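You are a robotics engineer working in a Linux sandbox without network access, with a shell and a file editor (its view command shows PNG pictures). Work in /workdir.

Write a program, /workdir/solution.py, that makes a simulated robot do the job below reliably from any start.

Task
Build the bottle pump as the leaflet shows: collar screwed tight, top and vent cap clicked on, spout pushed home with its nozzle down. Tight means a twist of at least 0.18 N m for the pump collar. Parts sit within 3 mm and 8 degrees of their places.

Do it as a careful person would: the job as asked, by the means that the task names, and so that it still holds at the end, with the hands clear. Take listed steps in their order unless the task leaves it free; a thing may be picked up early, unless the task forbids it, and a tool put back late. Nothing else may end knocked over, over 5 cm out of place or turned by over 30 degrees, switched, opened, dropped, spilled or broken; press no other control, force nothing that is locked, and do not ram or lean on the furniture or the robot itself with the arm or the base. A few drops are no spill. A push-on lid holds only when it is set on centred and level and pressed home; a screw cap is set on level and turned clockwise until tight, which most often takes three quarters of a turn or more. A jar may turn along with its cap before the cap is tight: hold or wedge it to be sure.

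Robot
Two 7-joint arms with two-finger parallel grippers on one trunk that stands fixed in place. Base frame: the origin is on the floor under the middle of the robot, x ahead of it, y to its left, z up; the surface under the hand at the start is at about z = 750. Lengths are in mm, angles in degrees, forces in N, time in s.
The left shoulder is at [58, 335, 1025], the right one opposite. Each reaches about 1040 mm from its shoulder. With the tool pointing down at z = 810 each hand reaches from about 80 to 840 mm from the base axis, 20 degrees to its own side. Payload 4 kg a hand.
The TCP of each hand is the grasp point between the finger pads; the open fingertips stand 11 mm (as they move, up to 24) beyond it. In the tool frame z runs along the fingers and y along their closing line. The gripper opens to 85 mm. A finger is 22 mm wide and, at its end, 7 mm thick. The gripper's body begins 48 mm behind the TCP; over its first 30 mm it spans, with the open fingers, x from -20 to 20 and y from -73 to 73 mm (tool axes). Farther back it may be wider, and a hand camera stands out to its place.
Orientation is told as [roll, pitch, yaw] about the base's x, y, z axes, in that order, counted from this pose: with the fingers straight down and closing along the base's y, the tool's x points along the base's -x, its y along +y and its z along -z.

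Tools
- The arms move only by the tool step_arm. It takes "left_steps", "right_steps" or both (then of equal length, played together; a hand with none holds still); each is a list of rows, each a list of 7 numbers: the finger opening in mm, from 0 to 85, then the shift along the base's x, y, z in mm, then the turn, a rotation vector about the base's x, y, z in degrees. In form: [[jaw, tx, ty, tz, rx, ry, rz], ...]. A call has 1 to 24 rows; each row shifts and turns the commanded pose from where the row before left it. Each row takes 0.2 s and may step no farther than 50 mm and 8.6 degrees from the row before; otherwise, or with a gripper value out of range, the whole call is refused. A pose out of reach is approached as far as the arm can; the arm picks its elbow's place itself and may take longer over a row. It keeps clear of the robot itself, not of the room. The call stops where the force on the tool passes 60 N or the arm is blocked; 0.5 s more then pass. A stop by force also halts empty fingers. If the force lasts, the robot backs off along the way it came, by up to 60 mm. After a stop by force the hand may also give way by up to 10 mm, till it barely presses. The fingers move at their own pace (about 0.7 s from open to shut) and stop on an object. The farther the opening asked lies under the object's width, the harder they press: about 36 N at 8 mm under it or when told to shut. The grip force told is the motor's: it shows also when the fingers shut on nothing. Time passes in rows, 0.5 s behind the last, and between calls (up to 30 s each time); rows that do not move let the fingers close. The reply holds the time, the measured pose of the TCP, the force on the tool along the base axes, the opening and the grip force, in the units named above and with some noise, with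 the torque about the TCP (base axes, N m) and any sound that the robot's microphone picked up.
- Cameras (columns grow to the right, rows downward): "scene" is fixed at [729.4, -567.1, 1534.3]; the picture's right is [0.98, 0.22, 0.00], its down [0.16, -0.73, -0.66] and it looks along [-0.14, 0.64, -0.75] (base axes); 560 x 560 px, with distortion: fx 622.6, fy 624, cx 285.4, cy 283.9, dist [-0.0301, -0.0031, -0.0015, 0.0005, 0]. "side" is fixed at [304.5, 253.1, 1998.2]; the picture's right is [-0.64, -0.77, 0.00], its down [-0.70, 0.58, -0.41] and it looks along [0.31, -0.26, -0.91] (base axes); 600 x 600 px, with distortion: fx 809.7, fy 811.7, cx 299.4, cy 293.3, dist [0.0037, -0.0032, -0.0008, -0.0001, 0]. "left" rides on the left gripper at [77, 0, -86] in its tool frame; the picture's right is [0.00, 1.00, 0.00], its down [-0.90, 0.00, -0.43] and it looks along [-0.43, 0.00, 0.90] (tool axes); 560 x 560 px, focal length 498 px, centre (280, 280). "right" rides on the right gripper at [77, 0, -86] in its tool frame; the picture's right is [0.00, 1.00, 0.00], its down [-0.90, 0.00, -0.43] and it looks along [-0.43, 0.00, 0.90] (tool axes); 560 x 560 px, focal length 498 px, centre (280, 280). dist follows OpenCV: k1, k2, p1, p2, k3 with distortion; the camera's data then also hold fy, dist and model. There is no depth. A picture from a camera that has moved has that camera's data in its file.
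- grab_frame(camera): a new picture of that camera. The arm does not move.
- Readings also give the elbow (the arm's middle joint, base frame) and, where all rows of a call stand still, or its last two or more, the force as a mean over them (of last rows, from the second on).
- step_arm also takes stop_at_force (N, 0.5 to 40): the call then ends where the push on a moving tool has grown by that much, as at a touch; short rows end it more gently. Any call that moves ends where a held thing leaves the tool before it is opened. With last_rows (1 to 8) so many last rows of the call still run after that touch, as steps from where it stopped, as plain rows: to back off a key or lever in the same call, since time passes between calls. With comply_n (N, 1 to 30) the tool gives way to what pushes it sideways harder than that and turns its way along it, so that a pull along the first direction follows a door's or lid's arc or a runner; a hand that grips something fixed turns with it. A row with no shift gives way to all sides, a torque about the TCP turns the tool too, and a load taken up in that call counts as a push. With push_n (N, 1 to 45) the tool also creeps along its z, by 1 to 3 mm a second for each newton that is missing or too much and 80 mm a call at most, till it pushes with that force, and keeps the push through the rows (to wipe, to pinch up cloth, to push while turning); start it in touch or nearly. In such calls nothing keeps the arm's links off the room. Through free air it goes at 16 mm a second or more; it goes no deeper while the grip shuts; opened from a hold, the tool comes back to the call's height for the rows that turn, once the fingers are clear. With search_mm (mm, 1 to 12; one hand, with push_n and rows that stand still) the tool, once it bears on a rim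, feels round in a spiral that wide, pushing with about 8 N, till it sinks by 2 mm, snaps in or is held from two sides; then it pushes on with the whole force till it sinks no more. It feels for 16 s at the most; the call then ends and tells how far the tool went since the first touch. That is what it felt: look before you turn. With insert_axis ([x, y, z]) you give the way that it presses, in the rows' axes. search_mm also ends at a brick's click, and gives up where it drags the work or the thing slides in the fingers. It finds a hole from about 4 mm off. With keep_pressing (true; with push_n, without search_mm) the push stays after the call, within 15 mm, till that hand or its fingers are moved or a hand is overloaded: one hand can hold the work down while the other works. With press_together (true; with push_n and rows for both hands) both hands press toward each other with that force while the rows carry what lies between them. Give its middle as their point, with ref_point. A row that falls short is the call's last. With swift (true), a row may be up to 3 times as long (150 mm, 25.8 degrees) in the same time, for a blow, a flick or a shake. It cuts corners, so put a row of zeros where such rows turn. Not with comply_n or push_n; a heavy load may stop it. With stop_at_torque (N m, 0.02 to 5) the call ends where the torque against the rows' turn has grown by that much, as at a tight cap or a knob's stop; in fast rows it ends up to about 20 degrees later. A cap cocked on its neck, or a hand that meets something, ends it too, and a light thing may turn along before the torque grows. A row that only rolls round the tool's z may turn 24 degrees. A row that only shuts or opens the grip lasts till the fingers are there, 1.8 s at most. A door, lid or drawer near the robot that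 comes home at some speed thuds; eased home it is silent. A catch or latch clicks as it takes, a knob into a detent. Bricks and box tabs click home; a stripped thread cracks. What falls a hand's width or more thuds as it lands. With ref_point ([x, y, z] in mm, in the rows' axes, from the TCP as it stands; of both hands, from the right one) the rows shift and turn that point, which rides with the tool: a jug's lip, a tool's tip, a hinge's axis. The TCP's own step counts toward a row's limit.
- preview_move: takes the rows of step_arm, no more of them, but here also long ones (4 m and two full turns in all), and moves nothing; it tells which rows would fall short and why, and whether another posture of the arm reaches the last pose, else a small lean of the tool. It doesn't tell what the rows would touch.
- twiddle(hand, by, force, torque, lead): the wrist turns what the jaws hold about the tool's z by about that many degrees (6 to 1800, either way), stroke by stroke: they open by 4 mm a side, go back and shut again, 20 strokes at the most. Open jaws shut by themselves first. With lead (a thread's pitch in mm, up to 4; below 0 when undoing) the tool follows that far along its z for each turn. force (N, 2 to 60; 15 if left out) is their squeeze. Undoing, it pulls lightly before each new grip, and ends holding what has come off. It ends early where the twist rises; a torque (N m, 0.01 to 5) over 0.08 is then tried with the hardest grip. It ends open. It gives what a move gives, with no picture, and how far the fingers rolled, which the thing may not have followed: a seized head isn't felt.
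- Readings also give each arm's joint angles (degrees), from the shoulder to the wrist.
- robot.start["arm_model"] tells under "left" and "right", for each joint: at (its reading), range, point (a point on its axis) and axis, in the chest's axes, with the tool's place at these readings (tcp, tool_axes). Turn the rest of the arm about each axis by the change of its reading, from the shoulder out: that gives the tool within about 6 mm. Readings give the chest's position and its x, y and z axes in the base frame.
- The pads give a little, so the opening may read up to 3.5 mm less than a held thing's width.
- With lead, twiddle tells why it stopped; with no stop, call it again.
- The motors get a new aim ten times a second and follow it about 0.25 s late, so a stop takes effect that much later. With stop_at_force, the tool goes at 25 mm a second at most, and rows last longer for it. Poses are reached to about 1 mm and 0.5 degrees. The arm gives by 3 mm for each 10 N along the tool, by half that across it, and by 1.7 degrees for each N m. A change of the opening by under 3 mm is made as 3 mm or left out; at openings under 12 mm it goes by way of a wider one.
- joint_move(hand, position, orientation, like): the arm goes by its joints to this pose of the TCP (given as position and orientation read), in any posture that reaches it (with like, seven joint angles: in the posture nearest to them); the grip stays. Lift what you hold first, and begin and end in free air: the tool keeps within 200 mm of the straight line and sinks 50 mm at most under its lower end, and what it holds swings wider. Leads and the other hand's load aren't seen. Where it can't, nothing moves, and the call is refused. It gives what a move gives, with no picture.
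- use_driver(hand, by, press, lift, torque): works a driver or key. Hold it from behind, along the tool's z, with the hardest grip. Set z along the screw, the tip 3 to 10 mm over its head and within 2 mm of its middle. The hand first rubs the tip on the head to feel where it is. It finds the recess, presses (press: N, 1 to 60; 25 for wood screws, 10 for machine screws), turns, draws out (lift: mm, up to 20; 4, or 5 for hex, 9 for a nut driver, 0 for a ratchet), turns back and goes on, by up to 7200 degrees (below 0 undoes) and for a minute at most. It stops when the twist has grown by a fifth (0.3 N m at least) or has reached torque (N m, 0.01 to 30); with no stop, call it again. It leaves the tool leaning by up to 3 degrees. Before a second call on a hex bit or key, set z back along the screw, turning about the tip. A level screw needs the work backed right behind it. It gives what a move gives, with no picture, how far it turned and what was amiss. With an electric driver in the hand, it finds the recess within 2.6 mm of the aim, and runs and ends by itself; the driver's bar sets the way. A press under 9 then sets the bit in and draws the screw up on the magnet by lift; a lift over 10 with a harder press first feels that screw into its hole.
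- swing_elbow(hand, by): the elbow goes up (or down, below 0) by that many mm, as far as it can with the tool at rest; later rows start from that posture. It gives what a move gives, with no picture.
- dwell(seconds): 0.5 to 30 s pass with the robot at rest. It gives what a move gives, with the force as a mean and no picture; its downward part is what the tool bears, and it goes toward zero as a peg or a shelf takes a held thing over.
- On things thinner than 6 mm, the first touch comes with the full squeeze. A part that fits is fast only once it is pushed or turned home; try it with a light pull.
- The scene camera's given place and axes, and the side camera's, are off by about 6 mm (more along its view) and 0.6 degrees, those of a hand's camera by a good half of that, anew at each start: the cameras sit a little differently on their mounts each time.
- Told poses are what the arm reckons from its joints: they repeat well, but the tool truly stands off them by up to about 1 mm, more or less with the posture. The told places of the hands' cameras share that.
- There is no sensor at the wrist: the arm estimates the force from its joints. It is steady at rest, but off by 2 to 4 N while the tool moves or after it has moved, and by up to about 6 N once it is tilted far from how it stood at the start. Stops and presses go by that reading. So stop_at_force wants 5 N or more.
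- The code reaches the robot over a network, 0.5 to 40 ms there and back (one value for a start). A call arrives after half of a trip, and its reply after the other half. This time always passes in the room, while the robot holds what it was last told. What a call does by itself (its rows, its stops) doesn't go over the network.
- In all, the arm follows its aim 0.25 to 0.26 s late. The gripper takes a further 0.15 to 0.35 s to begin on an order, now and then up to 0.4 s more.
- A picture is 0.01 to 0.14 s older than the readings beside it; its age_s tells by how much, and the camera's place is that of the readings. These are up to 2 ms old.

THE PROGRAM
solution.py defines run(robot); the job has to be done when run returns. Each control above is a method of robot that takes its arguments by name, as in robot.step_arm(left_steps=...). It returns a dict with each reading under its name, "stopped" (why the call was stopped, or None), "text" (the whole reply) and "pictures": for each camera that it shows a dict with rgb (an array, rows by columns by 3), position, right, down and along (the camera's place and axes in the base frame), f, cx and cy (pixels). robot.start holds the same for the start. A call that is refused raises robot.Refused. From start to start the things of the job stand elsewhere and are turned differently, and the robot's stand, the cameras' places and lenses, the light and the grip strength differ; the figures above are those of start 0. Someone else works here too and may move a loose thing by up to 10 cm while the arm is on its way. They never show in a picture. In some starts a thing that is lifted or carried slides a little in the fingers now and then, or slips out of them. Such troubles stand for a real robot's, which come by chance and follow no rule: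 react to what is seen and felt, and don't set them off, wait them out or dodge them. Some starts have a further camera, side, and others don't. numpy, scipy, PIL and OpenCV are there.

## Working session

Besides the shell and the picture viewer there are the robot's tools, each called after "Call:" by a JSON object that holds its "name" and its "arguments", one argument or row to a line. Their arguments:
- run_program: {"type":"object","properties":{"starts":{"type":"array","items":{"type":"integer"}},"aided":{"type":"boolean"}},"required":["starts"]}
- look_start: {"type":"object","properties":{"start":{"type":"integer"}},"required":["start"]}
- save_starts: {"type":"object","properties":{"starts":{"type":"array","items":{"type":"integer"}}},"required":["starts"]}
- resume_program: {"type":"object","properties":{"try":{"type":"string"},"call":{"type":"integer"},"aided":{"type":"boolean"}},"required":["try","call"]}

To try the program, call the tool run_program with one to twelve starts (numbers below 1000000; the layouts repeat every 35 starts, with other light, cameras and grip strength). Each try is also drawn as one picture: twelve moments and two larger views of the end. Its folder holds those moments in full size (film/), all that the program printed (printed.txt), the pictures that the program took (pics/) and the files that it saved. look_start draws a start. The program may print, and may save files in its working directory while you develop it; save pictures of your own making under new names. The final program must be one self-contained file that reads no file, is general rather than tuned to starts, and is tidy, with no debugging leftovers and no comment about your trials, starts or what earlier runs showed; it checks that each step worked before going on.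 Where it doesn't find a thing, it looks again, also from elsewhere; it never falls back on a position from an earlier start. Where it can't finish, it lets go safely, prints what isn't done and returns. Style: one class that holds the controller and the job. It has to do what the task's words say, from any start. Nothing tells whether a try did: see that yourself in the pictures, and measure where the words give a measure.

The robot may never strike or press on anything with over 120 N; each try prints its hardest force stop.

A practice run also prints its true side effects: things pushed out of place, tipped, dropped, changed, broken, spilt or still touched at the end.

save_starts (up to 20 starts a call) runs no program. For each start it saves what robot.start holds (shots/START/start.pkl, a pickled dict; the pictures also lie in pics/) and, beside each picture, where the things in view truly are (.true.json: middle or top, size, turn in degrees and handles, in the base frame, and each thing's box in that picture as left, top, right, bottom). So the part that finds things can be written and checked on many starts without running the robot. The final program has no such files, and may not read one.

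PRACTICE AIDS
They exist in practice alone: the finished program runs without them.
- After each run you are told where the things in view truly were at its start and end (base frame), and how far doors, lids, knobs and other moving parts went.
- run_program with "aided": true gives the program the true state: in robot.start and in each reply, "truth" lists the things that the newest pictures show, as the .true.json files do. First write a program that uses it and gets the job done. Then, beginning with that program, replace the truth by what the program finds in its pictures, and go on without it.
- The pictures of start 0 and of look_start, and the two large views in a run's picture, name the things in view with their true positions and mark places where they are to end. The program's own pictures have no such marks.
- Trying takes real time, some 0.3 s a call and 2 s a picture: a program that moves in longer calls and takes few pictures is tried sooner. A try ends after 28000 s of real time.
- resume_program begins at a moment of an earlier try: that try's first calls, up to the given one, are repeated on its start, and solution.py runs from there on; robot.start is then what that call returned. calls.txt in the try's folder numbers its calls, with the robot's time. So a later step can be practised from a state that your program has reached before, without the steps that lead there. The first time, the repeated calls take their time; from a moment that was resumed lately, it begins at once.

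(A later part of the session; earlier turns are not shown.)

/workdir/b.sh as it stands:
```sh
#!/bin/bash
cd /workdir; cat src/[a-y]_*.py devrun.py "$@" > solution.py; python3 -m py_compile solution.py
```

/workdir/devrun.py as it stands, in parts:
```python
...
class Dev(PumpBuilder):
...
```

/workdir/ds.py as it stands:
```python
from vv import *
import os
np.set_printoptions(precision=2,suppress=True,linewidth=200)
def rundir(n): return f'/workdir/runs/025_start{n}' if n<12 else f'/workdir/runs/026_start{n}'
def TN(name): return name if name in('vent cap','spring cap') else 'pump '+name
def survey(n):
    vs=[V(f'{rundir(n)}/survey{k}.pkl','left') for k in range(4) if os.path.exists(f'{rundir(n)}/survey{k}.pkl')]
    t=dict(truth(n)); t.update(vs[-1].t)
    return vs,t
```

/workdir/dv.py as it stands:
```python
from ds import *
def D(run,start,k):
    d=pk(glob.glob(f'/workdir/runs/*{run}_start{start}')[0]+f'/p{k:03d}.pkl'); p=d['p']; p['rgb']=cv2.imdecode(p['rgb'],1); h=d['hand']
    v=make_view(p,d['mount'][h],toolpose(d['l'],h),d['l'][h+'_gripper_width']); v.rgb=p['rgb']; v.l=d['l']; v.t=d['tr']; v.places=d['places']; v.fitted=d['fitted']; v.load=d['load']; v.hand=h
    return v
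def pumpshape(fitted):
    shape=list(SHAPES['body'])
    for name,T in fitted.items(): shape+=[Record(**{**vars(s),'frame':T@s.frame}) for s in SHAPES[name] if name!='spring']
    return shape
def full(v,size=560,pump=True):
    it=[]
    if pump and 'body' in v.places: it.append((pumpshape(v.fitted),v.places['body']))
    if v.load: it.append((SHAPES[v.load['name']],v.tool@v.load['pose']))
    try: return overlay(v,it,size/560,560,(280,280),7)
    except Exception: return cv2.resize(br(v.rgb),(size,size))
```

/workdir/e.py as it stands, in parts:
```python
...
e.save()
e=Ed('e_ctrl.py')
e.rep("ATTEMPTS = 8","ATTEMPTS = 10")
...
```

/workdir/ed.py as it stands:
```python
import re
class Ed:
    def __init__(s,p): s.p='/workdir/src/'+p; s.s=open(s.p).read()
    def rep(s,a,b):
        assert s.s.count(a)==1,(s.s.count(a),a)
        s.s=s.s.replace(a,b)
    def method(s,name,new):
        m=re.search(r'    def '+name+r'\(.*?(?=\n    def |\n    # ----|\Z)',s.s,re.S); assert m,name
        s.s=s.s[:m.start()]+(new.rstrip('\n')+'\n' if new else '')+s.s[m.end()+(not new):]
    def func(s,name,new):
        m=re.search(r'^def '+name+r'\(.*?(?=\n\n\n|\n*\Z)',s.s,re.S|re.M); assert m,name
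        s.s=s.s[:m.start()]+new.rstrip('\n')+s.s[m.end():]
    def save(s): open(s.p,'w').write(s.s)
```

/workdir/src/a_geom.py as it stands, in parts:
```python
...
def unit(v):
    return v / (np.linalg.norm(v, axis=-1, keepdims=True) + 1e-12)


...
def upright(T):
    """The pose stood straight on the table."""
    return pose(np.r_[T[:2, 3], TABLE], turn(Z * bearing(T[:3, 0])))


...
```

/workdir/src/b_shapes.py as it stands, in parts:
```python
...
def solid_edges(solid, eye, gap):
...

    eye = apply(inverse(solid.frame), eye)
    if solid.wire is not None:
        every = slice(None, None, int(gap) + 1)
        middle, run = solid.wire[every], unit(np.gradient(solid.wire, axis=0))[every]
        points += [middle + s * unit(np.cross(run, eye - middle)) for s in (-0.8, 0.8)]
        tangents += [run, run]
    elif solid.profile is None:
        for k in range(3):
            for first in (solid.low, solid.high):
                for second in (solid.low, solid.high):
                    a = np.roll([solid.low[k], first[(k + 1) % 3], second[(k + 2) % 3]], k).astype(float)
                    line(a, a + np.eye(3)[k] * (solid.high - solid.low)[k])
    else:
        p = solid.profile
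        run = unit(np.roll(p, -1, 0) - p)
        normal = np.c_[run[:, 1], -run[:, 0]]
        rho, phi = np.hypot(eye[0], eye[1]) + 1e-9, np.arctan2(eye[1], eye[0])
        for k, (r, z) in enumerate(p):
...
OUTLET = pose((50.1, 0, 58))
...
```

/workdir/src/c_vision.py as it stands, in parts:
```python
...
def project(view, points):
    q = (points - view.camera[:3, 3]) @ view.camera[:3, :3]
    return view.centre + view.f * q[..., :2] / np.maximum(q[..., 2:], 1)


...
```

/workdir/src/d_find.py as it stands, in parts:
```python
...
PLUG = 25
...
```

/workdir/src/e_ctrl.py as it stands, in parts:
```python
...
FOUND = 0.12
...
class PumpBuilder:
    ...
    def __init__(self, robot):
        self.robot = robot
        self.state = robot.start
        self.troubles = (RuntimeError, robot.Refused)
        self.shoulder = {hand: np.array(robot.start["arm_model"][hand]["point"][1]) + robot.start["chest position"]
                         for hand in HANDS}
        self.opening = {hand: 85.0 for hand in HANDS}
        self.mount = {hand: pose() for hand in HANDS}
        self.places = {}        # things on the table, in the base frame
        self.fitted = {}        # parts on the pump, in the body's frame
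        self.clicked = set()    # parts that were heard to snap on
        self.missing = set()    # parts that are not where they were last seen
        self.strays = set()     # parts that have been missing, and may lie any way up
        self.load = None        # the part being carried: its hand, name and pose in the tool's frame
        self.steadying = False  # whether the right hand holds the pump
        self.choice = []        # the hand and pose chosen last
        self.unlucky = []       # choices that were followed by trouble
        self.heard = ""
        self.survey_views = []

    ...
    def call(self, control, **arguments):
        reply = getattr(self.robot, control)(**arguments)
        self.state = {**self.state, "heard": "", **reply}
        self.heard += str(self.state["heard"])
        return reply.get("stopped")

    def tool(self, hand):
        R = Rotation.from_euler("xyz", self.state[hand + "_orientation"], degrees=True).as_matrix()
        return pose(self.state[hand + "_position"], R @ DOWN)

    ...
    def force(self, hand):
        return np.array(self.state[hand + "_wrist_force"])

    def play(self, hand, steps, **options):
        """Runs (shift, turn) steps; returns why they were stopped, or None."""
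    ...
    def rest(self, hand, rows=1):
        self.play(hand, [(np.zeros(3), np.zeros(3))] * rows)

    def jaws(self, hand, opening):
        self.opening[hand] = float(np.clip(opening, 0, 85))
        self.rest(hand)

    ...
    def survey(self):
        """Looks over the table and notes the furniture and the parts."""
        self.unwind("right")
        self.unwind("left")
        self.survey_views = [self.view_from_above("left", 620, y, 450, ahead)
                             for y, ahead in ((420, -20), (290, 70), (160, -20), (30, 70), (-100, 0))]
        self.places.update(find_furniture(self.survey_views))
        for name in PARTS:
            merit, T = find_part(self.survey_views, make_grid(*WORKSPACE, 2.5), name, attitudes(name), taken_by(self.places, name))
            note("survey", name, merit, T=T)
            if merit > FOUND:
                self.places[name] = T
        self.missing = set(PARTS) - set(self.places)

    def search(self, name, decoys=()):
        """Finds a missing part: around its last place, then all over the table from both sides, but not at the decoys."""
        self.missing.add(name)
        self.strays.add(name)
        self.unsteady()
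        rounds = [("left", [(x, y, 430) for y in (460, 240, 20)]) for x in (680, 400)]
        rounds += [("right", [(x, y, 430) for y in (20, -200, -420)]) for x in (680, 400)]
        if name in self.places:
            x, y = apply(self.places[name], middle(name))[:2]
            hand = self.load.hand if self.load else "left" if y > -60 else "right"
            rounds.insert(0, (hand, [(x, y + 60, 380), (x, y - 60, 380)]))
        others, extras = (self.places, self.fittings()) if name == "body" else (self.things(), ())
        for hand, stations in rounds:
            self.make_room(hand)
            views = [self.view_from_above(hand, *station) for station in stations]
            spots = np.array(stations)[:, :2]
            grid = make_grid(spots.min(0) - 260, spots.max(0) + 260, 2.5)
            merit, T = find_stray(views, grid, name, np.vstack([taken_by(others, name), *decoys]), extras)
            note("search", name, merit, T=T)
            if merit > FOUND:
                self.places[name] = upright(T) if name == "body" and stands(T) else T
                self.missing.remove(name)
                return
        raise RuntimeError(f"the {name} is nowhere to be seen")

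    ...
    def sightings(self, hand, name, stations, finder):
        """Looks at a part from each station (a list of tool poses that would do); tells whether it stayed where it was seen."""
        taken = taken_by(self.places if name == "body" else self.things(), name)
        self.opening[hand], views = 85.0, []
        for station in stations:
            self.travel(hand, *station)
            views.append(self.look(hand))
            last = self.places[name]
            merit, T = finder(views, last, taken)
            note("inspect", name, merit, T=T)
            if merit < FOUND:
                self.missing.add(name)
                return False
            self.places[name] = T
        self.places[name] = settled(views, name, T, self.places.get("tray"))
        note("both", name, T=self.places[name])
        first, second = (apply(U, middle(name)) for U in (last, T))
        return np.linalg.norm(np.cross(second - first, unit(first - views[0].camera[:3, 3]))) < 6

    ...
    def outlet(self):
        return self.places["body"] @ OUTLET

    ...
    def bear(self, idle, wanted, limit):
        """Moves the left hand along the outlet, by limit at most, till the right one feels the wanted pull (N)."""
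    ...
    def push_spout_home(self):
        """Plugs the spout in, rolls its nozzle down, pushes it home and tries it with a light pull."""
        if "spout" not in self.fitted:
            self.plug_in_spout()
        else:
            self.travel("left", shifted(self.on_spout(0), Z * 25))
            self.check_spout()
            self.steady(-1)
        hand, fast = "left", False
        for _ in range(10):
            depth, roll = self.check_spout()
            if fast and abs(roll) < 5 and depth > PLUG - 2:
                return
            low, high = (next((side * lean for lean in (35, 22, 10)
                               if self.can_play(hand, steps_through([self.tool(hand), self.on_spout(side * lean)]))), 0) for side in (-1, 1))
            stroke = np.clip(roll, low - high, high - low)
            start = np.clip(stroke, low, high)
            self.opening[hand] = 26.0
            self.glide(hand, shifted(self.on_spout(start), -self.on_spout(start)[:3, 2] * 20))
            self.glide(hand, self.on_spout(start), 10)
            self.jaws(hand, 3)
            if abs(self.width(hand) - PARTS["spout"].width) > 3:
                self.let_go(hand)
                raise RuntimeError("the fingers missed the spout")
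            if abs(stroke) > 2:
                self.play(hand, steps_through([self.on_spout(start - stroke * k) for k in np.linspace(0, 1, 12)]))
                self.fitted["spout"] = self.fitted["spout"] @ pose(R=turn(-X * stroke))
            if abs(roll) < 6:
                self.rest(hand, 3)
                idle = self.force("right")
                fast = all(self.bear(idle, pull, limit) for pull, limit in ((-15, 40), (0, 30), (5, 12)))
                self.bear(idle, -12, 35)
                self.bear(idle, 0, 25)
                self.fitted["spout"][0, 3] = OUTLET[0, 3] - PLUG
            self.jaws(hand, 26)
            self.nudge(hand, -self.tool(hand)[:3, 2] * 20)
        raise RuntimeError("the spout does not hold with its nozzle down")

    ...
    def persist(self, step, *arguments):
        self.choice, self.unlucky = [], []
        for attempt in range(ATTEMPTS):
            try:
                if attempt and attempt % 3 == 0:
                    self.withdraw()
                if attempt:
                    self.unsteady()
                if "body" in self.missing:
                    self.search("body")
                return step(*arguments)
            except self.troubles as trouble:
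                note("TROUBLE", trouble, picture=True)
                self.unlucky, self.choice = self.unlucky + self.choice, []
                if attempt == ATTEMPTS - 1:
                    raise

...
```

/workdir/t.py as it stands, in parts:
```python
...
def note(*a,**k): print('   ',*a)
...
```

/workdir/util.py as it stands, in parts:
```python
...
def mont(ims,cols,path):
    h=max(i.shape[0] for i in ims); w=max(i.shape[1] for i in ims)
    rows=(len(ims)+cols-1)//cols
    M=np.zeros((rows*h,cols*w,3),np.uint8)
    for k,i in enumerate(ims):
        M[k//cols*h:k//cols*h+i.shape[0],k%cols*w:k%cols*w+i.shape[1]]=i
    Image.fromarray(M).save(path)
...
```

```bash
cd /workdir; cat > x4.py <<'E'
def run(robot):
    global _S
    s=_S=Dev(robot); s.opening={'left':3.,'right':0.}
    out=-s.tool('left')[:3,0]; out=unit(out*[1,1,0]); out*=np.sign(out[1])
    s.rest('left',3); iL,iR=s.force('left'),s.force('right'); p0=s.tool('left')[:3,3]; q0=s.tool('right')[:3,3]; g=[0]
    print(iL,iR,s.state['left_gripper_force'],s.state['right_gripper_force'])
    def go(step,n,stop=lambda f:False):
        row=[]
        for k in range(n):
            s.play('left',[(out*step,np.zeros(3))]+[(np.zeros(3),np.zeros(3))]*3); g[0]+=step
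            fR=(s.force('right')-iR)@out; fL=(s.force('left')-iL)@out
            row.append('%d:%.1f/%.1f(%.1f)%s'%(g[0],fR,-fL,(s.tool('left')[:3,3]-p0-s.tool('right')[:3,3]+q0)@out,s.state['heard']))
            if stop(fR): break
        s.call('grab_frame',camera='left'); t=s.tr
        print(' '.join(row),'\n   => d %.1f'%((np.array(t['pump spout']['centre'])-t['pump body']['centre'])@out),t['pump spout']['tilt'],s.force('left'),s.force('right'))
    go(-2,14,lambda f:f<-13); go(2,12,lambda f:f>-2); go(1,14); go(-1,16); go(-2,10,lambda f:f<-13); go(2,12,lambda f:f>-2); go(1,14)
E
./b.sh x4.py
```

```text
(no output)
```

Call:
{"name": "resume_program", "arguments": {
  "try": "040_start24",
  "call": 580,
  "aided": true
}}

```text
start 24: the program ran to its end; ended at 953 s after 85 calls; force stops 0; side effects: pump body is still touched; pump spout is still touched; picture: runs/041_start24/film.png
truly, at the start (base frame, mm): pump body middle [591.0, -28.0, 801.0], turned 86.0 degrees; pump valve middle [576.0, 196.0, 771.0], turned -69.0 degrees; pump spring middle [647.0, 64.0, 775.0], turned -34.0 degrees; spring cap middle [785.0, 57.0, 758.0], turned -36.0 degrees; pump bellows middle [708.0, -40.0, 784.0], turned -90.0 degrees; pump spout middle [709.0, 170.0, 767.0], turned 14.0 degrees; vent cap middle [576.0, 94.0, 764.0], turned -141.0 degrees; pump collar middle [675.0, -131.0, 764.0], turned -89.0 degrees; pump top middle [550.0, -145.0, 767.0], turned 172.0 degrees; pump kit tray middle [638.0, 60.0, 773.0], turned -90.0 degrees
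truly, at the end (base frame, mm): pump body middle [433.0, 0.0, 796.0], turned 83.0 degrees; pump valve middle [433.0, 2.0, 844.0], turned -101.0 degrees; pump spring middle [433.0, 1.0, 848.0], turned -49.0 degrees; spring cap middle [432.0, 2.0, 870.0], turned -42.0 degrees; pump bellows middle [433.0, 1.0, 863.0], turned -109.0 degrees; pump spout middle [444.0, 95.0, 793.0], turned 84.0 degrees; vent cap middle [427.0, -42.0, 817.0], turned -22.0 degrees; pump collar middle [433.0, 1.0, 840.0], turned -89.0 degrees; pump top middle [433.0, 1.0, 896.0], turned 148.0 degrees; pump kit tray middle [638.0, 60.0, 773.0], turned -90.0 degrees
[ 0.4  0.2 -0.2] [-1.   2.4 -0.6] 14.4 19.7
-2:-1.8/-2.5(-0.8) -4:-2.5/-3.2(-2.1) -6:-4.0/-4.7(-3.4) -8:-4.7/-6.1(-4.1) -10:-5.8/-7.3(-5.2) -12:-6.4/-7.6(-6.1) -14:-7.6/-8.3(-7.4) -16:-8.4/-9.7(-7.9) -18:-9.4/-11.6(-8.7) -20:-10.5/-13.0(-8.6) -22:-11.8/-13.7(-9.7) -24:-13.0/-14.5(-11.1) 
   => d 81.6 2 [ 1.4 14.7  1.4] [ -2.9 -10.5  -0.5]
-22:-12.1/-11.9(-11.1) -20:-9.8/-9.4(-11.0) -18:-8.7/-8.3(-11.0) -16:-6.2/-6.1(-10.9) -14:-4.5/-4.2(-10.7) -12:-3.1/-2.2(-10.7) -10:-0.1/0.3(-10.5) 
   => d 80.5 3 [-0.5  0.  -0.9] [-0.5  2.2 -0.3]
-9:1.6/2.0(-10.3) -8:2.2/3.0(-10.5) -7:3.1/3.6(-10.4) -6:4.0/4.1(-9.6) -5:1.1/1.1(-5.2) -4:-0.1/-0.4(-4.1) -3:0.1/-0.0(-2.8) -2:0.2/0.2(-2.7) -1:0.2/-0.0(-1.4) 0:-0.2/-0.0(-0.4) 1:0.0/-0.1(0.7) 2:-0.1/0.4(1.9) 3:-0.1/0.9(3.3) 4:0.0/1.1(4.0) 
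   => d 95.7 2 [ 1.3 -1.  -0.3] [-1.9  2.5 -0.2]
3:0.0/0.8(3.2) 2:0.0/0.3(1.7) 1:-0.1/0.3(1.0) 0:-0.5/0.1(0.2) -1:-0.4/0.6(-1.4) -2:-0.4/0.5(-1.9) -3:-0.3/0.5(-3.6) -4:-0.8/-0.8(-4.2) -5:-0.3/0.2(-5.8) -6:-0.4/-0.4(-5.8) -7:-1.3/-1.3(-6.4) -8:-0.6/-0.3(-8.2) -9:-1.4/-1.8(-8.5) -10:-1.7/-1.6(-9.4) -11:-2.0/-2.5(-9.8) -12:-2.7/-2.8(-10.7) 
   => d 81.5 2 [-0.8  3.1 -0.5] [-1.5 -0.3 -0.5]
-14:-4.6/-5.1(-10.8) -16:-6.0/-6.6(-11.0) -18:-7.5/-8.6(-10.9) -20:-9.7/-11.0(-11.0) -22:-11.3/-12.6(-11.0) -24:-12.6/-13.4(-11.3) -26:-13.5/-13.8(-12.7) 
   => d 81.5 2 [ 0.4 14.1  1.9] [ -3.2 -10.9  -0.2]
-24:-12.7/-11.2(-12.6) -22:-10.8/-9.8(-12.6) -20:-9.0/-7.9(-12.7) -18:-7.1/-5.9(-12.8) -16:-5.5/-4.4(-12.7) -14:-3.5/-2.3(-12.3) -12:-0.9/0.4(-12.3) 
   => d 80.5 2 [-1.6  0.  -0.8] [-1.   1.5  0. ]
-11:1.2/2.8(-12.3) -10:1.5/3.4(-12.0) -9:2.7/4.0(-11.9) -8:3.6/4.7(-11.6) -7:1.0/2.0(-8.6) -6:-0.9/0.7(-6.1) -5:-0.8/0.7(-5.1) -4:-0.9/0.7(-5.1) -3:-0.7/1.0(-3.6) -2:-0.8/1.2(-2.6) -1:-0.6/0.8(-1.3) 0:-0.7/0.7(-0.4) 1:-0.8/1.2(0.5) 2:-0.8/1.6(2.0) 
   => d 95.6 2 [ 0.2 -1.4  0.5] [-1.7  1.7  0.4]
```

```bash
cd /workdir; ./py - <<'E'
s=open('x4.py').read()
i=s.index("    go(-2,14")
s=s[:i]+'''    s.jaws('left',0); s.rest('left',3); print(s.state['left_gripper_force'])
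    go(-3,14,lambda f:f<-13); go(3,12,lambda f:f>-3); go(1,9)
    for F in (3,5.5,8,10.5,21):
        print('PUSH',F); go(-1.5 if F<15 else -3,20,lambda f:f<-F); go(2,14,lambda f:f>-2); go(1,9)
'''
s=s.replace("print(' '.join(row),","print(' '.join(row[-(9 if step==1 else 3):]),").replace(",t['pump spout']['tilt'],s.force('left'),s.force('right'))",")").replace("'\\n   => d","'   => d")
open('x4.py','w').write(s)
E
./b.sh x4.py
```

```text
(no output)
```

Call:
{"name": "resume_program", "arguments": {
  "try": "040_start24",
  "call": 580,
  "aided": true
}}

```text
start 24: the program ran to its end; ended at 1062 s after 178 calls; force stops 0; side effects: pump body is still touched; pump spout is still touched; picture: runs/042_start24/film.png
truly, at the start (base frame, mm): pump body middle [591.0, -28.0, 801.0], turned 86.0 degrees; pump valve middle [576.0, 196.0, 771.0], turned -69.0 degrees; pump spring middle [647.0, 64.0, 775.0], turned -34.0 degrees; spring cap middle [785.0, 57.0, 758.0], turned -36.0 degrees; pump bellows middle [708.0, -40.0, 784.0], turned -90.0 degrees; pump spout middle [709.0, 170.0, 767.0], turned 14.0 degrees; vent cap middle [576.0, 94.0, 764.0], turned -141.0 degrees; pump collar middle [675.0, -131.0, 764.0], turned -89.0 degrees; pump top middle [550.0, -145.0, 767.0], turned 172.0 degrees; pump kit tray middle [638.0, 60.0, 773.0], turned -90.0 degrees
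truly, at the end (base frame, mm): pump body middle [431.0, -8.0, 796.0], turned 84.0 degrees; pump bellows middle [431.0, -6.0, 863.0], turned -108.0 degrees; pump spout middle [441.0, 83.0, 795.0], turned 84.0 degrees; vent cap middle [426.0, -50.0, 817.0], turned -21.0 degrees; pump collar middle [431.0, -6.0, 840.0], turned -88.0 degrees; pump top middle [431.0, -6.0, 896.0], turned 148.0 degrees; pump kit tray middle [638.0, 60.0, 773.0], turned -90.0 degrees
[ 0.4  0.2 -0.2] [-1.   2.4 -0.6] 14.4 19.7
15.2
-21:-11.3/-12.5(-9.1) -24:-12.0/-13.2(-10.9) -27:-13.0/-14.3(-12.5)    => d 81.6
-18:-6.8/-5.5(-13.0) -15:-3.8/-2.9(-12.5) -12:-0.9/1.2(-12.7)    => d 80.5
-11:1.2/2.9(-12.2) -10:1.6/3.4(-12.0) -9:2.5/4.0(-12.0) -8:3.6/5.0(-11.8) -7:2.8/4.1(-10.2) -6:-0.7/0.4(-6.2) -5:-0.3/1.0(-5.2) -4:-0.4/1.0(-5.2) -3:-0.7/0.5(-3.7)    => d 89.6
PUSH 3
-10:-1.9/-0.2(-10.7) -12:-2.5/-0.8(-12.0) -13:-3.0/-1.8(-12.3)    => d 81.5
-11:-0.1/2.0(-12.2)    => d 81.5
-10:1.7/3.2(-12.4) -9:1.9/3.7(-12.1) -8:1.8/3.1(-10.4) -7:-0.5/0.8(-7.7) -6:-0.4/0.9(-6.9) -5:-0.3/1.0(-5.5) -4:-0.3/1.2(-5.5) -3:-0.3/1.4(-4.1) -2:-0.3/1.0(-3.4)    => d 90.7
PUSH 5.5
-14:-3.8/-3.1(-12.5) -16:-4.2/-3.6(-12.6) -17:-6.0/-5.2(-12.8)    => d 80.5
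-15:-4.9/-3.0(-12.8) -13:-3.2/-1.7(-12.0) -11:0.3/1.8(-12.6)    => d 81.6
-10:2.2/3.5(-11.8) -9:1.4/2.3(-10.3) -8:-0.3/0.4(-8.7) -7:-0.1/0.7(-7.2) -6:-0.3/0.5(-6.6) -5:-0.2/0.9(-5.3) -4:-0.3/1.0(-5.3) -3:-0.0/0.7(-3.2) -2:-0.4/1.1(-2.7)    => d 90.6
PUSH 8
-17:-5.7/-5.2(-12.6) -19:-7.4/-7.0(-12.6) -20:-8.3/-8.0(-12.6)    => d 80.5
-16:-5.9/-4.2(-12.6) -14:-4.3/-2.5(-12.6) -12:-1.8/0.2(-12.4)    => d 81.5
-11:0.4/1.9(-12.5) -10:1.8/3.2(-11.9) -9:0.6/2.2(-10.2) -8:-0.6/1.4(-8.7) -7:-0.2/1.7(-7.9) -6:-0.3/1.2(-6.3) -5:-0.3/1.6(-5.8) -4:-0.2/1.5(-5.8) -3:-0.3/1.2(-4.4)    => d 89.6
PUSH 10.5
-20:-7.4/-7.5(-12.7) -21:-8.8/-9.0(-12.8) -23:-10.7/-10.4(-12.7)    => d 80.4
-15:-3.8/-1.8(-12.4) -13:-2.3/-0.5(-12.5) -11:1.8/3.3(-12.4)    => d 81.5
-10:1.9/3.2(-11.4) -9:-0.3/1.6(-9.0) -8:-0.4/1.8(-9.0) -7:0.4/1.9(-7.8) -6:0.5/2.1(-6.9) -5:0.8/1.8(-6.3) -4:0.1/1.1(-4.6) -3:0.4/1.7(-3.8) -2:0.2/1.6(-2.3)    => d 91.5
PUSH 21
-53:-18.9/-18.6(-32.9) -56:-20.5/-21.6(-32.8) -59:-23.0/-24.5(-33.1)    => d 81.4
-35:-3.4/-2.2(-32.7) -33:-2.2/-1.2(-32.6) -31:0.7/1.9(-32.1)    => d 82.5
-30:0.6/1.9(-31.1) -29:0.2/2.4(-29.6) -28:0.1/2.3(-28.8) -27:0.1/1.7(-27.2) -26:0.3/1.8(-26.6) -25:0.3/1.7(-25.8) -24:0.3/1.5(-24.1) -23:0.2/1.5(-23.6) -22:0.4/2.0(-22.5)    => d 91.5
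```

```bash
cd /workdir; ./py - <<'E'
s=open('x4.py').read()
i=s.index("    s.jaws('left',0)")
s=s[:i]+'''    for k in range(3):
        go(-3,14,lambda f:f<-14); go(3,12,lambda f:f>-3); go(1,18,lambda f:f>11)
'''
s=s.replace("(9 if step==1 else 3)","(18 if step!=3 else 2)")
open('x4.py','w').write(s)
E
./b.sh x4.py; grep -m1 bear runs/040_start20/log.txt
```

```text
[513 p58 719s] bear -15 -15.00 -5.00
```

Call:
{"name": "resume_program", "arguments": {
  "try": "040_start20",
  "call": 512,
  "aided": true
}}

```text
start 20: the program ran to its end; ended at 852 s after 111 calls; force stops 0; side effects: pump body is still touched; pump spout is still touched; picture: runs/043_start20/film.png
truly, at the start (base frame, mm): pump body middle [560.0, 68.0, 801.0], turned -52.0 degrees; pump valve middle [583.0, 238.0, 771.0], turned -16.0 degrees; pump spring middle [694.0, 215.0, 775.0], turned -1.0 degrees; spring cap middle [694.0, 277.0, 763.0], turned 138.0 degrees; pump bellows middle [719.0, 91.0, 784.0], turned -138.0 degrees; pump spout middle [739.0, 209.0, 781.0], turned -100.0 degrees; vent cap middle [559.0, 165.0, 764.0], turned -82.0 degrees; pump collar middle [664.0, -148.0, 764.0], turned -100.0 degrees; pump top middle [587.0, -62.0, 767.0], turned -123.0 degrees; pump kit tray middle [641.0, 64.0, 773.0], turned -100.0 degrees
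truly, at the end (base frame, mm): pump body middle [411.0, 1.0, 796.0], turned 84.0 degrees; pump valve middle [411.0, 3.0, 844.0], turned -42.0 degrees; pump spring middle [411.0, 3.0, 848.0], turned -30.0 degrees; spring cap middle [412.0, 3.0, 870.0], turned 93.0 degrees; pump bellows middle [411.0, 3.0, 863.0], turned -165.0 degrees; pump spout middle [422.0, 98.0, 793.0], turned 83.0 degrees; vent cap middle [406.0, -41.0, 817.0], turned 13.0 degrees; pump collar middle [411.0, 3.0, 840.0], turned -88.0 degrees; pump top middle [411.0, 3.0, 896.0], turned -138.0 degrees; pump kit tray middle [641.0, 64.0, 773.0], turned -100.0 degrees
[-0.1  0.8  1.6] [-0.6  0.  -0.2] 34.3 43.7
-3:-1.2/-3.3(-1.9) -6:-2.2/-5.0(-3.3) -9:-3.6/-7.2(-4.6) -12:-5.7/-8.2(-6.0) -15:-6.6/-10.4(-7.9) -18:-8.0/-12.2(-8.4) -21:-11.1/-16.3(-8.4) -24:-14.1/-19.0(-8.4)    => d 80.5
-12:-5.7/-3.8(-8.4) -9:-3.0/-1.8(-8.1)    => d 81.6
-8:-2.1/-0.6(-8.1) -7:1.0/2.5(-7.9) -6:2.2/3.4(-7.8) -5:3.3/4.6(-7.7) -4:3.8/5.1(-7.6) -3:4.8/6.2(-7.6) -2:5.9/7.1(-7.2) -1:6.1/7.3(-6.9) 0:6.4/7.7(-6.7) 1:8.0/8.8(-6.2) 2:8.3/9.5(-5.8) 3:8.3/9.4(-5.3) 4:1.0/-0.7(4.2) 5:-0.1/-0.9(5.1) 6:0.1/-1.1(5.5) 7:0.0/-0.7(6.5) 8:-0.1/-0.5(7.7) 9:0.1/-0.5(8.6)    => d 97.7
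6:0.1/-0.5(6.1) 3:0.0/-0.3(2.1) 0:-0.0/-0.7(-0.4) -3:-0.3/-0.5(-2.4) -6:-2.7/-1.8(-4.6) -9:-3.9/-4.1(-6.6) -12:-4.9/-6.1(-7.9) -15:-7.2/-10.1(-8.1) -18:-9.5/-13.2(-8.0) -21:-12.1/-16.9(-8.3) -24:-15.0/-20.7(-8.7)    => d 81.6
-9:-4.2/-3.9(-8.2) -6:0.5/1.6(-8.1)    => d 81.6
-5:2.1/3.2(-8.0) -4:2.6/3.6(-7.8) -3:2.8/3.8(-7.5) -2:4.2/5.4(-6.9) -1:4.8/5.7(-6.6) 0:6.0/6.6(-6.2) 1:5.9/6.1(-5.7) 2:-0.6/0.3(2.0) 3:-0.6/0.1(3.2) 4:-0.6/-0.3(4.2) 5:-0.6/-0.3(4.1) 6:-0.3/-0.8(5.5) 7:-0.2/-0.7(6.2) 8:-0.2/0.0(7.7) 9:-0.2/0.3(8.5) 10:-0.2/0.4(9.7) 11:-0.1/0.0(10.7) 12:-0.2/-0.4(11.5)    => d 100.7
9:0.0/-1.2(8.6) 6:0.0/-0.4(5.9) 3:-0.1/-0.7(3.0) 0:0.2/-0.3(-0.2) -3:-0.2/-0.7(-3.1) -6:-2.2/-2.6(-5.2) -9:-3.2/-4.7(-7.5) -12:-4.4/-6.3(-8.3) -15:-7.4/-9.7(-8.2) -18:-9.8/-12.5(-8.3) -21:-12.0/-15.1(-8.5) -24:-15.0/-19.3(-8.5)    => d 81.6
-12:-5.8/-5.0(-7.9) -9:-2.8/-3.2(-8.1)    => d 81.6
-8:-1.0/-0.6(-8.3) -7:1.1/0.4(-7.8) -6:2.6/2.1(-7.8) -5:3.7/3.4(-7.7) -4:4.0/3.8(-7.5) -3:4.3/4.2(-7.3) -2:5.6/4.9(-6.9) -1:6.5/5.9(-6.2) 0:1.8/-0.1(-0.1) 1:0.8/-1.1(0.8) 2:1.0/-1.1(1.6) 3:0.6/-0.4(3.0) 4:0.7/-0.5(4.0) 5:0.5/0.1(4.7) 6:0.6/-1.0(6.2) 7:0.5/-1.4(7.0) 8:0.5/-1.1(7.9) 9:0.5/-0.5(8.7)    => d 97.6
```

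```bash
cd /workdir; ./lg 040 19 'steady 17.90 \[-48.7' | grep -e bear -e heard -e 'spout spout' | awk '{ if ($4=="bear") { if ($5!=last) printf "\n   want %s:",$5; last=$5; printf " %.0f@%.0f",$5-$6,$7 } else {printf "\n %s",$0; last=""} }' | cut -c1-170 | head -22;  grep 'spout spout' runs/040_start24/log.txt | sed 's/.*spout spout [0-9.]* \[ *//' | awk '{printf "%s ",$1}'
```

```text
 [851 p66 1123s] spout spout 0.72 [-25.3 0.2 -0.1] roll -0.5 err [-0.6 0.5 -0.1] tilt 2/2
   want -15: 0@-5 -4@-10 -8@-15 -13@-16 -14@-17 -14@-18 -14@-18 -14@-19
   want 0: -14@5 -11@10 -7@15 -2@16 0@16
   want 5: 0@3 1@6 2@8 1@11 1@14
   want -12: 1@-5 1@-10 1@-15 -1@-20 -6@-24 -10@-26 -11@-27
   want 0: -11@5 -9@10 -5@14 -3@16 -1@16 -1@17
 [888 p67 1169s] spout spout 0.73 [-23.7 -0.2 0.2] roll -0.5 err [-0.9 -0.1 0.1] tilt 2/2
   want -15: 0@-5 -3@-10 -5@-15 -10@-18 -12@-20 -13@-22 -13@-23 -13@-24 -13@-26 -13@-27 -14@-28 -14@-28 -14@-29 -14@-30 -14@-30
   want 0: -14@5 -12@10 -7@15 -3@17 -2@18 -0@18
   want 5: -0@4 -0@8 -0@11 -0@15
   want -12: -0@-5 -1@-10 -0@-15 -1@-20 -5@-25 -11@-25
   want 0: -11@5 -9@10 -4@13 -1@14 -1@15 -1@15
 [931 p68 1221s] spout spout 0.74 [-23.1 0.1 0. ] roll -0.1 err [-0.5 -0.5 -0.5] tilt 1/2
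   want -15: 0@-5 -2@-10 -6@-15 -10@-19 -12@-21 -12@-23 -13@-24 -13@-26 -13@-28 -13@-29 -13@-30 -14@-31 -14@-32 -14@-33
   want 0: -14@5 -11@10 -6@14 -3@16 -2@17 -1@18 -1@19 -1@20
   want 5: -1@4 -1@8 -1@12
   want -12: -1@-5 -1@-10 -0@-15 -3@-20 -6@-24 -9@-26 -12@-25
   want 0: -12@5 -10@10 -5@14 -2@15 0@15
 [974 p69 1274s] spout spout 0.74 [-24.8 -0.4 0.6] roll -0.3 err [-0.9 0.2 -0.3] tilt 2/2
   want -15: 0@-5 -3@-10 -8@-15 -12@-17 -13@-18 -13@-20 -13@-21 -14@-22 -14@-23 -14@-24 -14@-24 -14@-25 -14@-26
   want 0: -14@5 -11@10 -7@15 -3@17 1@16
-16.4 -16.9 -16.4 -24. -25.5 -24.7 -25.3 -25. -24.8 -24.8 -25.4 -25.5 -24.5 -25.3 -26.1 -25. -25.4 -24.4 -24.9 -25.3 -25.4 -24.2 -26.2 -25.4 -25.5 -25.4 -25.7 -25.5 -25.2 -24.9 -25.5 -25.2 -25.4 -25.4 -25.4 -25.5 -25.3 -24.5 -25.5 -24.3 -25.3 -24.7 -25.4 -24.9 -24.6 -26.3 -25.1 -25.2 -25.1 -24.6 -23.6 -25.3 -25. -24.4 -25.4 -24.8 -25. -24.6 -24.5 -24.8 -24. -25.3 -25.5 -25. -24.9 -25.8 -25.6 -23.9 -25. -23.6 -24.6 -25.2 -25.3 -25.2 -24.1 -24.1 -24.7 -24.6 -24.8 -25.5 -26.6 -24.7 -24.9 -24.7 -25.1 -24.9 -26.3 -25.4 -25.5 -25.4 -24.8 -24. -25.2 -25.4 -25.2 -24.5 -25.5 -24.6 -25.6 -24.8 -25.3 -24.6 -24.8 -25. -25.4 -25.4 -25.4 -24.4 -24.6 
```

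```bash
cd /workdir; ./py - <<'E'
from ed import *
e=Ed('e_ctrl.py')
e.method('bear','''    def press_spout(self):
        """Pushes along the outlet till the right hand feels a firm push, then eases off; tells whether it felt one."""
        self.rest("left", 3)
        inward, idle, hardest = -self.outlet()[:3, 0], self.force("right"), 0
        for wanted in (15, 4):
            for _ in range(10):
                felt = (self.force("right") - idle) @ inward
                hardest = max(hardest, felt)
                note("bear", wanted, felt)
                if abs(wanted - felt) < 1.5:
                    break
                step = inward * np.clip(0.7 * (wanted - felt), -5, 5)
                self.play("left", [(step, np.zeros(3))] + [(np.zeros(3), np.zeros(3))] * 3)
        self.fitted["spout"][0, 3] = OUTLET[0, 3] - PLUG
        return hardest > 10
''')
e.rep('''        """Plugs the spout in, rolls its nozzle down, pushes it home and tries it with a light pull."""''','''        """Plugs the spout in, rolls its nozzle down and pushes it home, till it is both felt and seen to be there."""''')
e.rep('hand, fast = "left", False','hand, pressed = "left", False')
e.rep('if fast and abs(roll) < 5 and depth > PLUG - 2:','if pressed and abs(roll) < 5 and depth > PLUG - 1.5:')
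e.rep('''            if abs(roll) < 6:
                self.rest(hand, 3)
                idle = self.force("right")
                fast = all(self.bear(idle, pull, limit) for pull, limit in ((-15, 40), (0, 30), (5, 12)))
                self.bear(idle, -12, 35)
                self.bear(idle, 0, 25)
                self.fitted["spout"][0, 3] = OUTLET[0, 3] - PLUG
''','''            pressed = abs(roll) < 6 and self.press_spout()
''')
e.rep('the spout does not hold with its nozzle down','the spout does not go home with its nozzle down')
e.save()
E
./lg 040 2 'SABOTAGE collar' | head -24; ./lg 040 8 'SABOTAGE bellows' 'STEP put the collar' | head -50; ./lg 040 17 'STEP put the spring cap' 'STEP put the bell'
```

```text
[465 p64 596s] SABOTAGE collar
[468 p64 605s] choose right cost 2.7 gap 5.5 yaw -120 tilt 1
[472 p65 610s] inspect collar 0.39 err [-1. -0.7 0.6] tilt 1/0
[476 p66 612s] inspect collar 0.27 err [-1.2 -0.9 0.6] tilt 1/0
[476 p66 612s] flat collar 0.58 0.54 beyond -38 err [-1.2 -1. 0. ] tilt 0/0
[476 p66 612s] both collar err [-1.1 -0.8 0.7] tilt 1/0
[477 p66 612s] choose right cost 1.5 gap 4.4 yaw -120 tilt 1
[483 p66 621s] grip collar 58.00 33.20 short -0.2
[488 p66 627s] SABOTAGE over
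[496 p68 633s] search collar 0.13 err [-3.6 10. -26.9] tilt 102/142
[500 p69 640s] inspect collar 0.11 err [-1.5 0.5 1.5] tilt 38/142
[508 p71 649s] search collar 0.15 err [-0. 11.1 -23.1] tilt 105/142
[512 p72 656s] inspect collar 0.11 err [-1.4 0.4 1.2] tilt 38/142
[520 p74 665s] search collar 0.02 err [37.7 -18.1 1.1] tilt 86/142
[534 p77 682s] search collar 0.09 err [-12.1 32.6 -0.2] tilt 78/142
[546 p80 694s] search collar 0.08 err [31.4 -2.4 -1.5] tilt 93/142
[560 p83 710s] search collar 0.04 err [-29.1 -3.7 -13.9] tilt 98/142
[572 p86 723s] search collar 0.03 err [15. -13. -5.1] tilt 100/142
[572 p86 723s] TROUBLE the collar is nowhere to be seen
[580 p88 732s] search collar 0.12 err [-0.2 8.5 -16.5] tilt 103/142
[584 p89 738s] inspect collar 0.08 err [-1.4 7.3 -8. ] tilt 112/142
[592 p91 747s] search collar 0.14 err [-0.7 9.2 -22. ] tilt 104/142
[596 p92 754s] inspect collar 0.09 err [-1. 6.9 -7. ] tilt 113/142
[604 p94 762s] search collar 0.02 err [37.4 -17.2 0.2] tilt 86/142
[418 p59 544s] SABOTAGE bellows
[419 p59 544s] choose left cost 0.0 gap 5.5 yaw 165 tilt 1
[423 p60 549s] inspect bellows 0.28 err [-0.6 -0.9 1.6] tilt 0/0
[427 p61 552s] inspect bellows 0.18 err [-0.8 -0.2 0.7] tilt 0/0
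[427 p61 552s] flat bellows 0.63 0.61 beyond -85 err [-1. -0.3 0. ] tilt 0/0
[427 p61 552s] both bellows err [-1. -0.3 0. ] tilt 0/0
[428 p61 552s] choose left cost 0.0 gap 5.5 yaw 165 tilt 0
[433 p61 559s] grip bellows 42.10 24.70 short 0.0
[438 p61 565s] SABOTAGE over
[446 p63 572s] search bellows 0.32 err [-1.2 -0.3 -0.4] tilt 0/0
[450 p64 579s] inspect bellows 0.23 err [-0.9 -0.2 0.5] tilt 0/0
[454 p65 586s] inspect bellows 0.24 err [-1.2 -0.2 1.1] tilt 1/0
[454 p65 586s] flat bellows 0.62 0.53 beyond -65 err [-1.7 -0.5 0. ] tilt 0/0
[454 p65 586s] both bellows err [-1.7 -0.5 0. ] tilt 0/0
[455 p65 586s] choose left cost 0.0 gap 5.5 yaw 165 tilt 0
[462 p65 602s] grip bellows 41.60 24.90 short 0.0
[464 p65 603s] choose left cost 0.0 gap 6.0 yaw 141 tilt 0
[469 p66 610s] reverse bellows 0.58 0.29
[469 p66 610s] load bellows 0.58 [-0.1 0.7 -0.1] err [-1.4 -0.3 0.3] tilt 0/0
[469 p66 610s] pump body 0.79 err [-1. -0. 0.2] tilt 0/0
[476 p66 620s] down bellows gap 6.8 [-1.2 0.1 1.1] ([840.0, 900.0], 96.0)
[481 p67 624s] reverse bellows 0.57 0.24
[481 p67 624s] load bellows 0.57 [0.1 0.1 -0.2] err [-1.5 -0.2 -0.1] tilt 1/0
[481 p67 624s] pump body 0.80 err [-1.8 0.3 0.2] tilt 0/0
[488 p67 635s] down bellows gap -0.1 [-1. -0.8 0. ] ([834.0, 892.0], 95.0)
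[494 p68 639s] pump body 0.74 err [-1. 0.2 0.2] tilt 0/0
[494 p68 639s] seat bellows 0.65 0.38 [-0.3 -0.1 0.7] 0 err [-1.3 -0.5 0.9] tilt 0/0
[494 p68 639s] STEP put the collar on
[218 p30 269s] STEP put the spring cap on
[219 p30 269s] choose left cost 1.0 gap 5.1 yaw 150 tilt 10
[223 p31 274s] inspect spring cap 0.67 err [-0.4 -0.9 0.7] tilt 1/0
[227 p32 276s] inspect spring cap 0.56 err [-0.1 -0.7 0.7] tilt 1/0
[227 p32 276s] flat spring cap 0.84 0.82 beyond -48 err [-0.5 -0.5 0. ] tilt 0/0
[227 p32 276s] both spring cap err [-0.5 -0.5 0. ] tilt 0/0
[228 p32 276s] choose left cost 2.1 gap 4.1 yaw 135 tilt 8
[230 p32 280s] MOVED spring cap [-79. 60. 0.] to [630. 89. 763.] tilt 0 yaw -116.00 -107.00
[233 p32 284s] grip spring cap 22.60 0.10 short -0.7
[235 p32 286s] TROUBLE the fingers missed the spring cap
[243 p34 291s] search spring cap 0.56 err [-1.3 -2.1 0.1] tilt 1/0
[247 p35 296s] inspect spring cap 0.71 err [-0.7 -0.5 0.8] tilt 1/0
[251 p36 300s] inspect spring cap 0.57 err [-0.7 -0.4 -0.5] tilt 0/0
[251 p36 300s] flat spring cap 0.85 0.81 beyond -113 err [-0.6 -0.5 -0. ] tilt 0/0
[251 p36 300s] both spring cap err [-0.6 -0.5 -0. ] tilt 0/0
[252 p36 300s] choose left cost 1.2 gap 4.0 yaw 150 tilt 0
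[256 p36 311s] grip spring cap 30.00 25.90 short -0.2
[258 p36 312s] choose left cost 2.6 gap 0.8 yaw 136 tilt 0
[262 p37 320s] reverse spring cap 0.85 0.50
[262 p37 320s] load spring cap 0.85 [-0. -0.8 -0.3] err [-0.2 0.6 0.7] tilt 1/1
[262 p37 320s] pump body 0.80 err [0.1 0.6 0.2] tilt 0/0
[265 p37 324s] down spring cap gap 0.2 [-0.3 0. 1.8] ([862.0, 878.0], -122.0)
[271 p38 328s] pump body 0.76 err [-0.2 0.3 0.2] tilt 0/0
[271 p38 328s] seat spring cap 0.84 0.58 [0.3 0.3 0.5] 0 err [0.3 -0.3 0.7] tilt 0/0
[271 p38 328s] STEP put the bellows on
```

```bash
cd /workdir; sed -n '/^\[57[0-9] p7[89]/,/^\[61[0-9]/p' runs/040_start8/log.txt | grep -v 'no route' | cut -c1-140 | head -30; grep -c 'no route' runs/040_start8/log.txt; cat > t.py <<'E'
from dv import *
ims=[]
for run,st,k in (('040',2,67),('040',2,68),('040',2,69),('040',2,89)):
    v=D(run,st,k); c=np.array(v.t['pump collar']['centre']); uv=project(v,c)
    s=v.f/np.linalg.norm(c-v.camera[:3,3]); r=int(65*s); x,y=uv.astype(int)
    im=cv2.copyMakeBorder(br(v.rgb),200,200,200,200,0)[y-r+200:y+r+200,x-r+200:x+r+200]
    ims.append(cv2.resize(im,(360,360),interpolation=cv2.INTER_CUBIC))
mont(ims,4,'v/a.png')
E
./py t.py
```

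```text
[576 p78 761s] reverse collar 0.53 0.32
[576 p78 761s] load collar 0.53 [0.  0.7 0.2] err [-1.5 -0.1  0.4] tilt 0/0
[576 p78 761s] pump body 0.60 err [-1.6  0.5  0.2] tilt 0/0
[583 p78 772s]    stop stopped in row 23 (left hand): the force on the tool changed by as much as was asked; the commanded pose now l
[583 p78 772s] down collar gap -0.3  [-0.5 -1.5  1.3] ([840.0, 858.0], -141.0)
[589 p79 776s] pump body 0.71 err [-1.6 -0.1  0.2] tilt 0/0
[589 p79 776s] seat collar 0.66 0.32 [ 0.2  0.2 -0.6] 1 err [-1.3  0.2 -0.4] tilt 1/0
[589 p79 776s] STEP screw the collar tight
[590 p79 776s] TROUBLE the left arm has no way to where it is needed
[591 p79 776s] TROUBLE the left arm has no way to where it is needed
[592 p79 776s] TROUBLE the left arm has no way to where it is needed
[602 p80 803s] pump body 0.67 err [-1.3 -0.4  0.2] tilt 0/0
[606 p80 813s] steady 18.10 [-43.9, 87.0, -60.1, 121.9, -36.7, 8.2, 143.0]
[608 p81 814s] pump body 0.70 err [-1.2 -0.2  0.2] tilt 0/0
[618 p81 830s] stroke 120 False [0.16 0.05] h 90.0 ([839.0, 857.0], 98.0)
12
```

View /workdir/v/a.png

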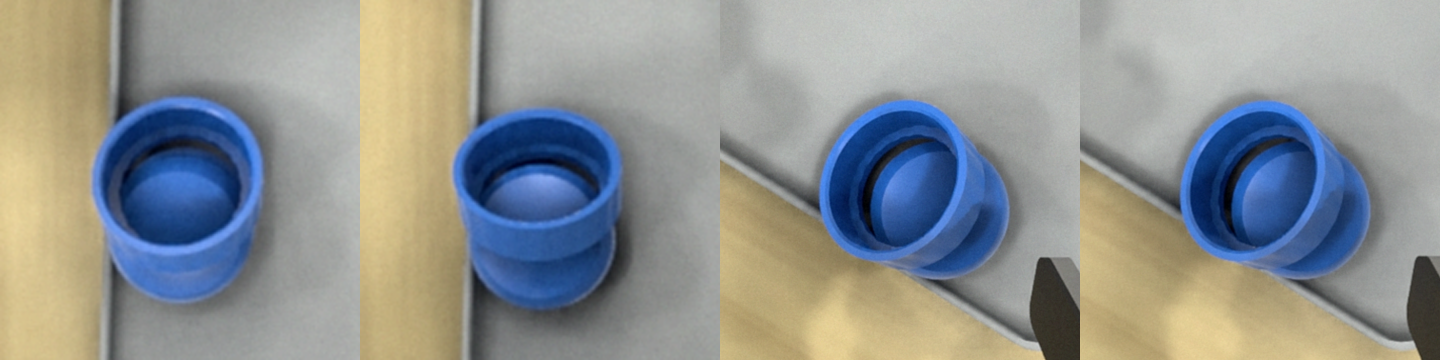

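```bash
cd /workdir; ./py - <<'E'
from ed import *
e=Ed('e_ctrl.py')
e.rep('''        self.heard = ""
        self.survey_views = []''','''        self.least_merit = FOUND
        self.heard = ""
        self.survey_views = []''')
e.rep('''            if merit > FOUND:
                self.places[name] = upright(T)''','''            if merit > self.least_merit:
                self.places[name] = upright(T)''')
e.rep('''        raise RuntimeError(f"the {name} is nowhere to be seen")''','''        self.least_merit = max(0.75 * self.least_merit, FOUND / 2)
        raise RuntimeError(f"the {name} is nowhere to be seen")''')
e.rep('''        """Finds a missing part: around its last place, then all over the table from both sides, but not at the decoys."""''','''        """Finds a missing part: around its last place, then all over the table from both sides, but not at the decoys.

        After a search in vain, a fainter likeness will do.
        """''')
e.rep('''            if merit < FOUND:
                self.missing.add(name)''','''            if merit < self.least_merit:
                self.missing.add(name)''')
e.rep("self.choice, self.unlucky = [], []","self.choice, self.unlucky, self.least_merit = [], [], FOUND")
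e.save()
E
./b.sh
```

```text
(no output)
```

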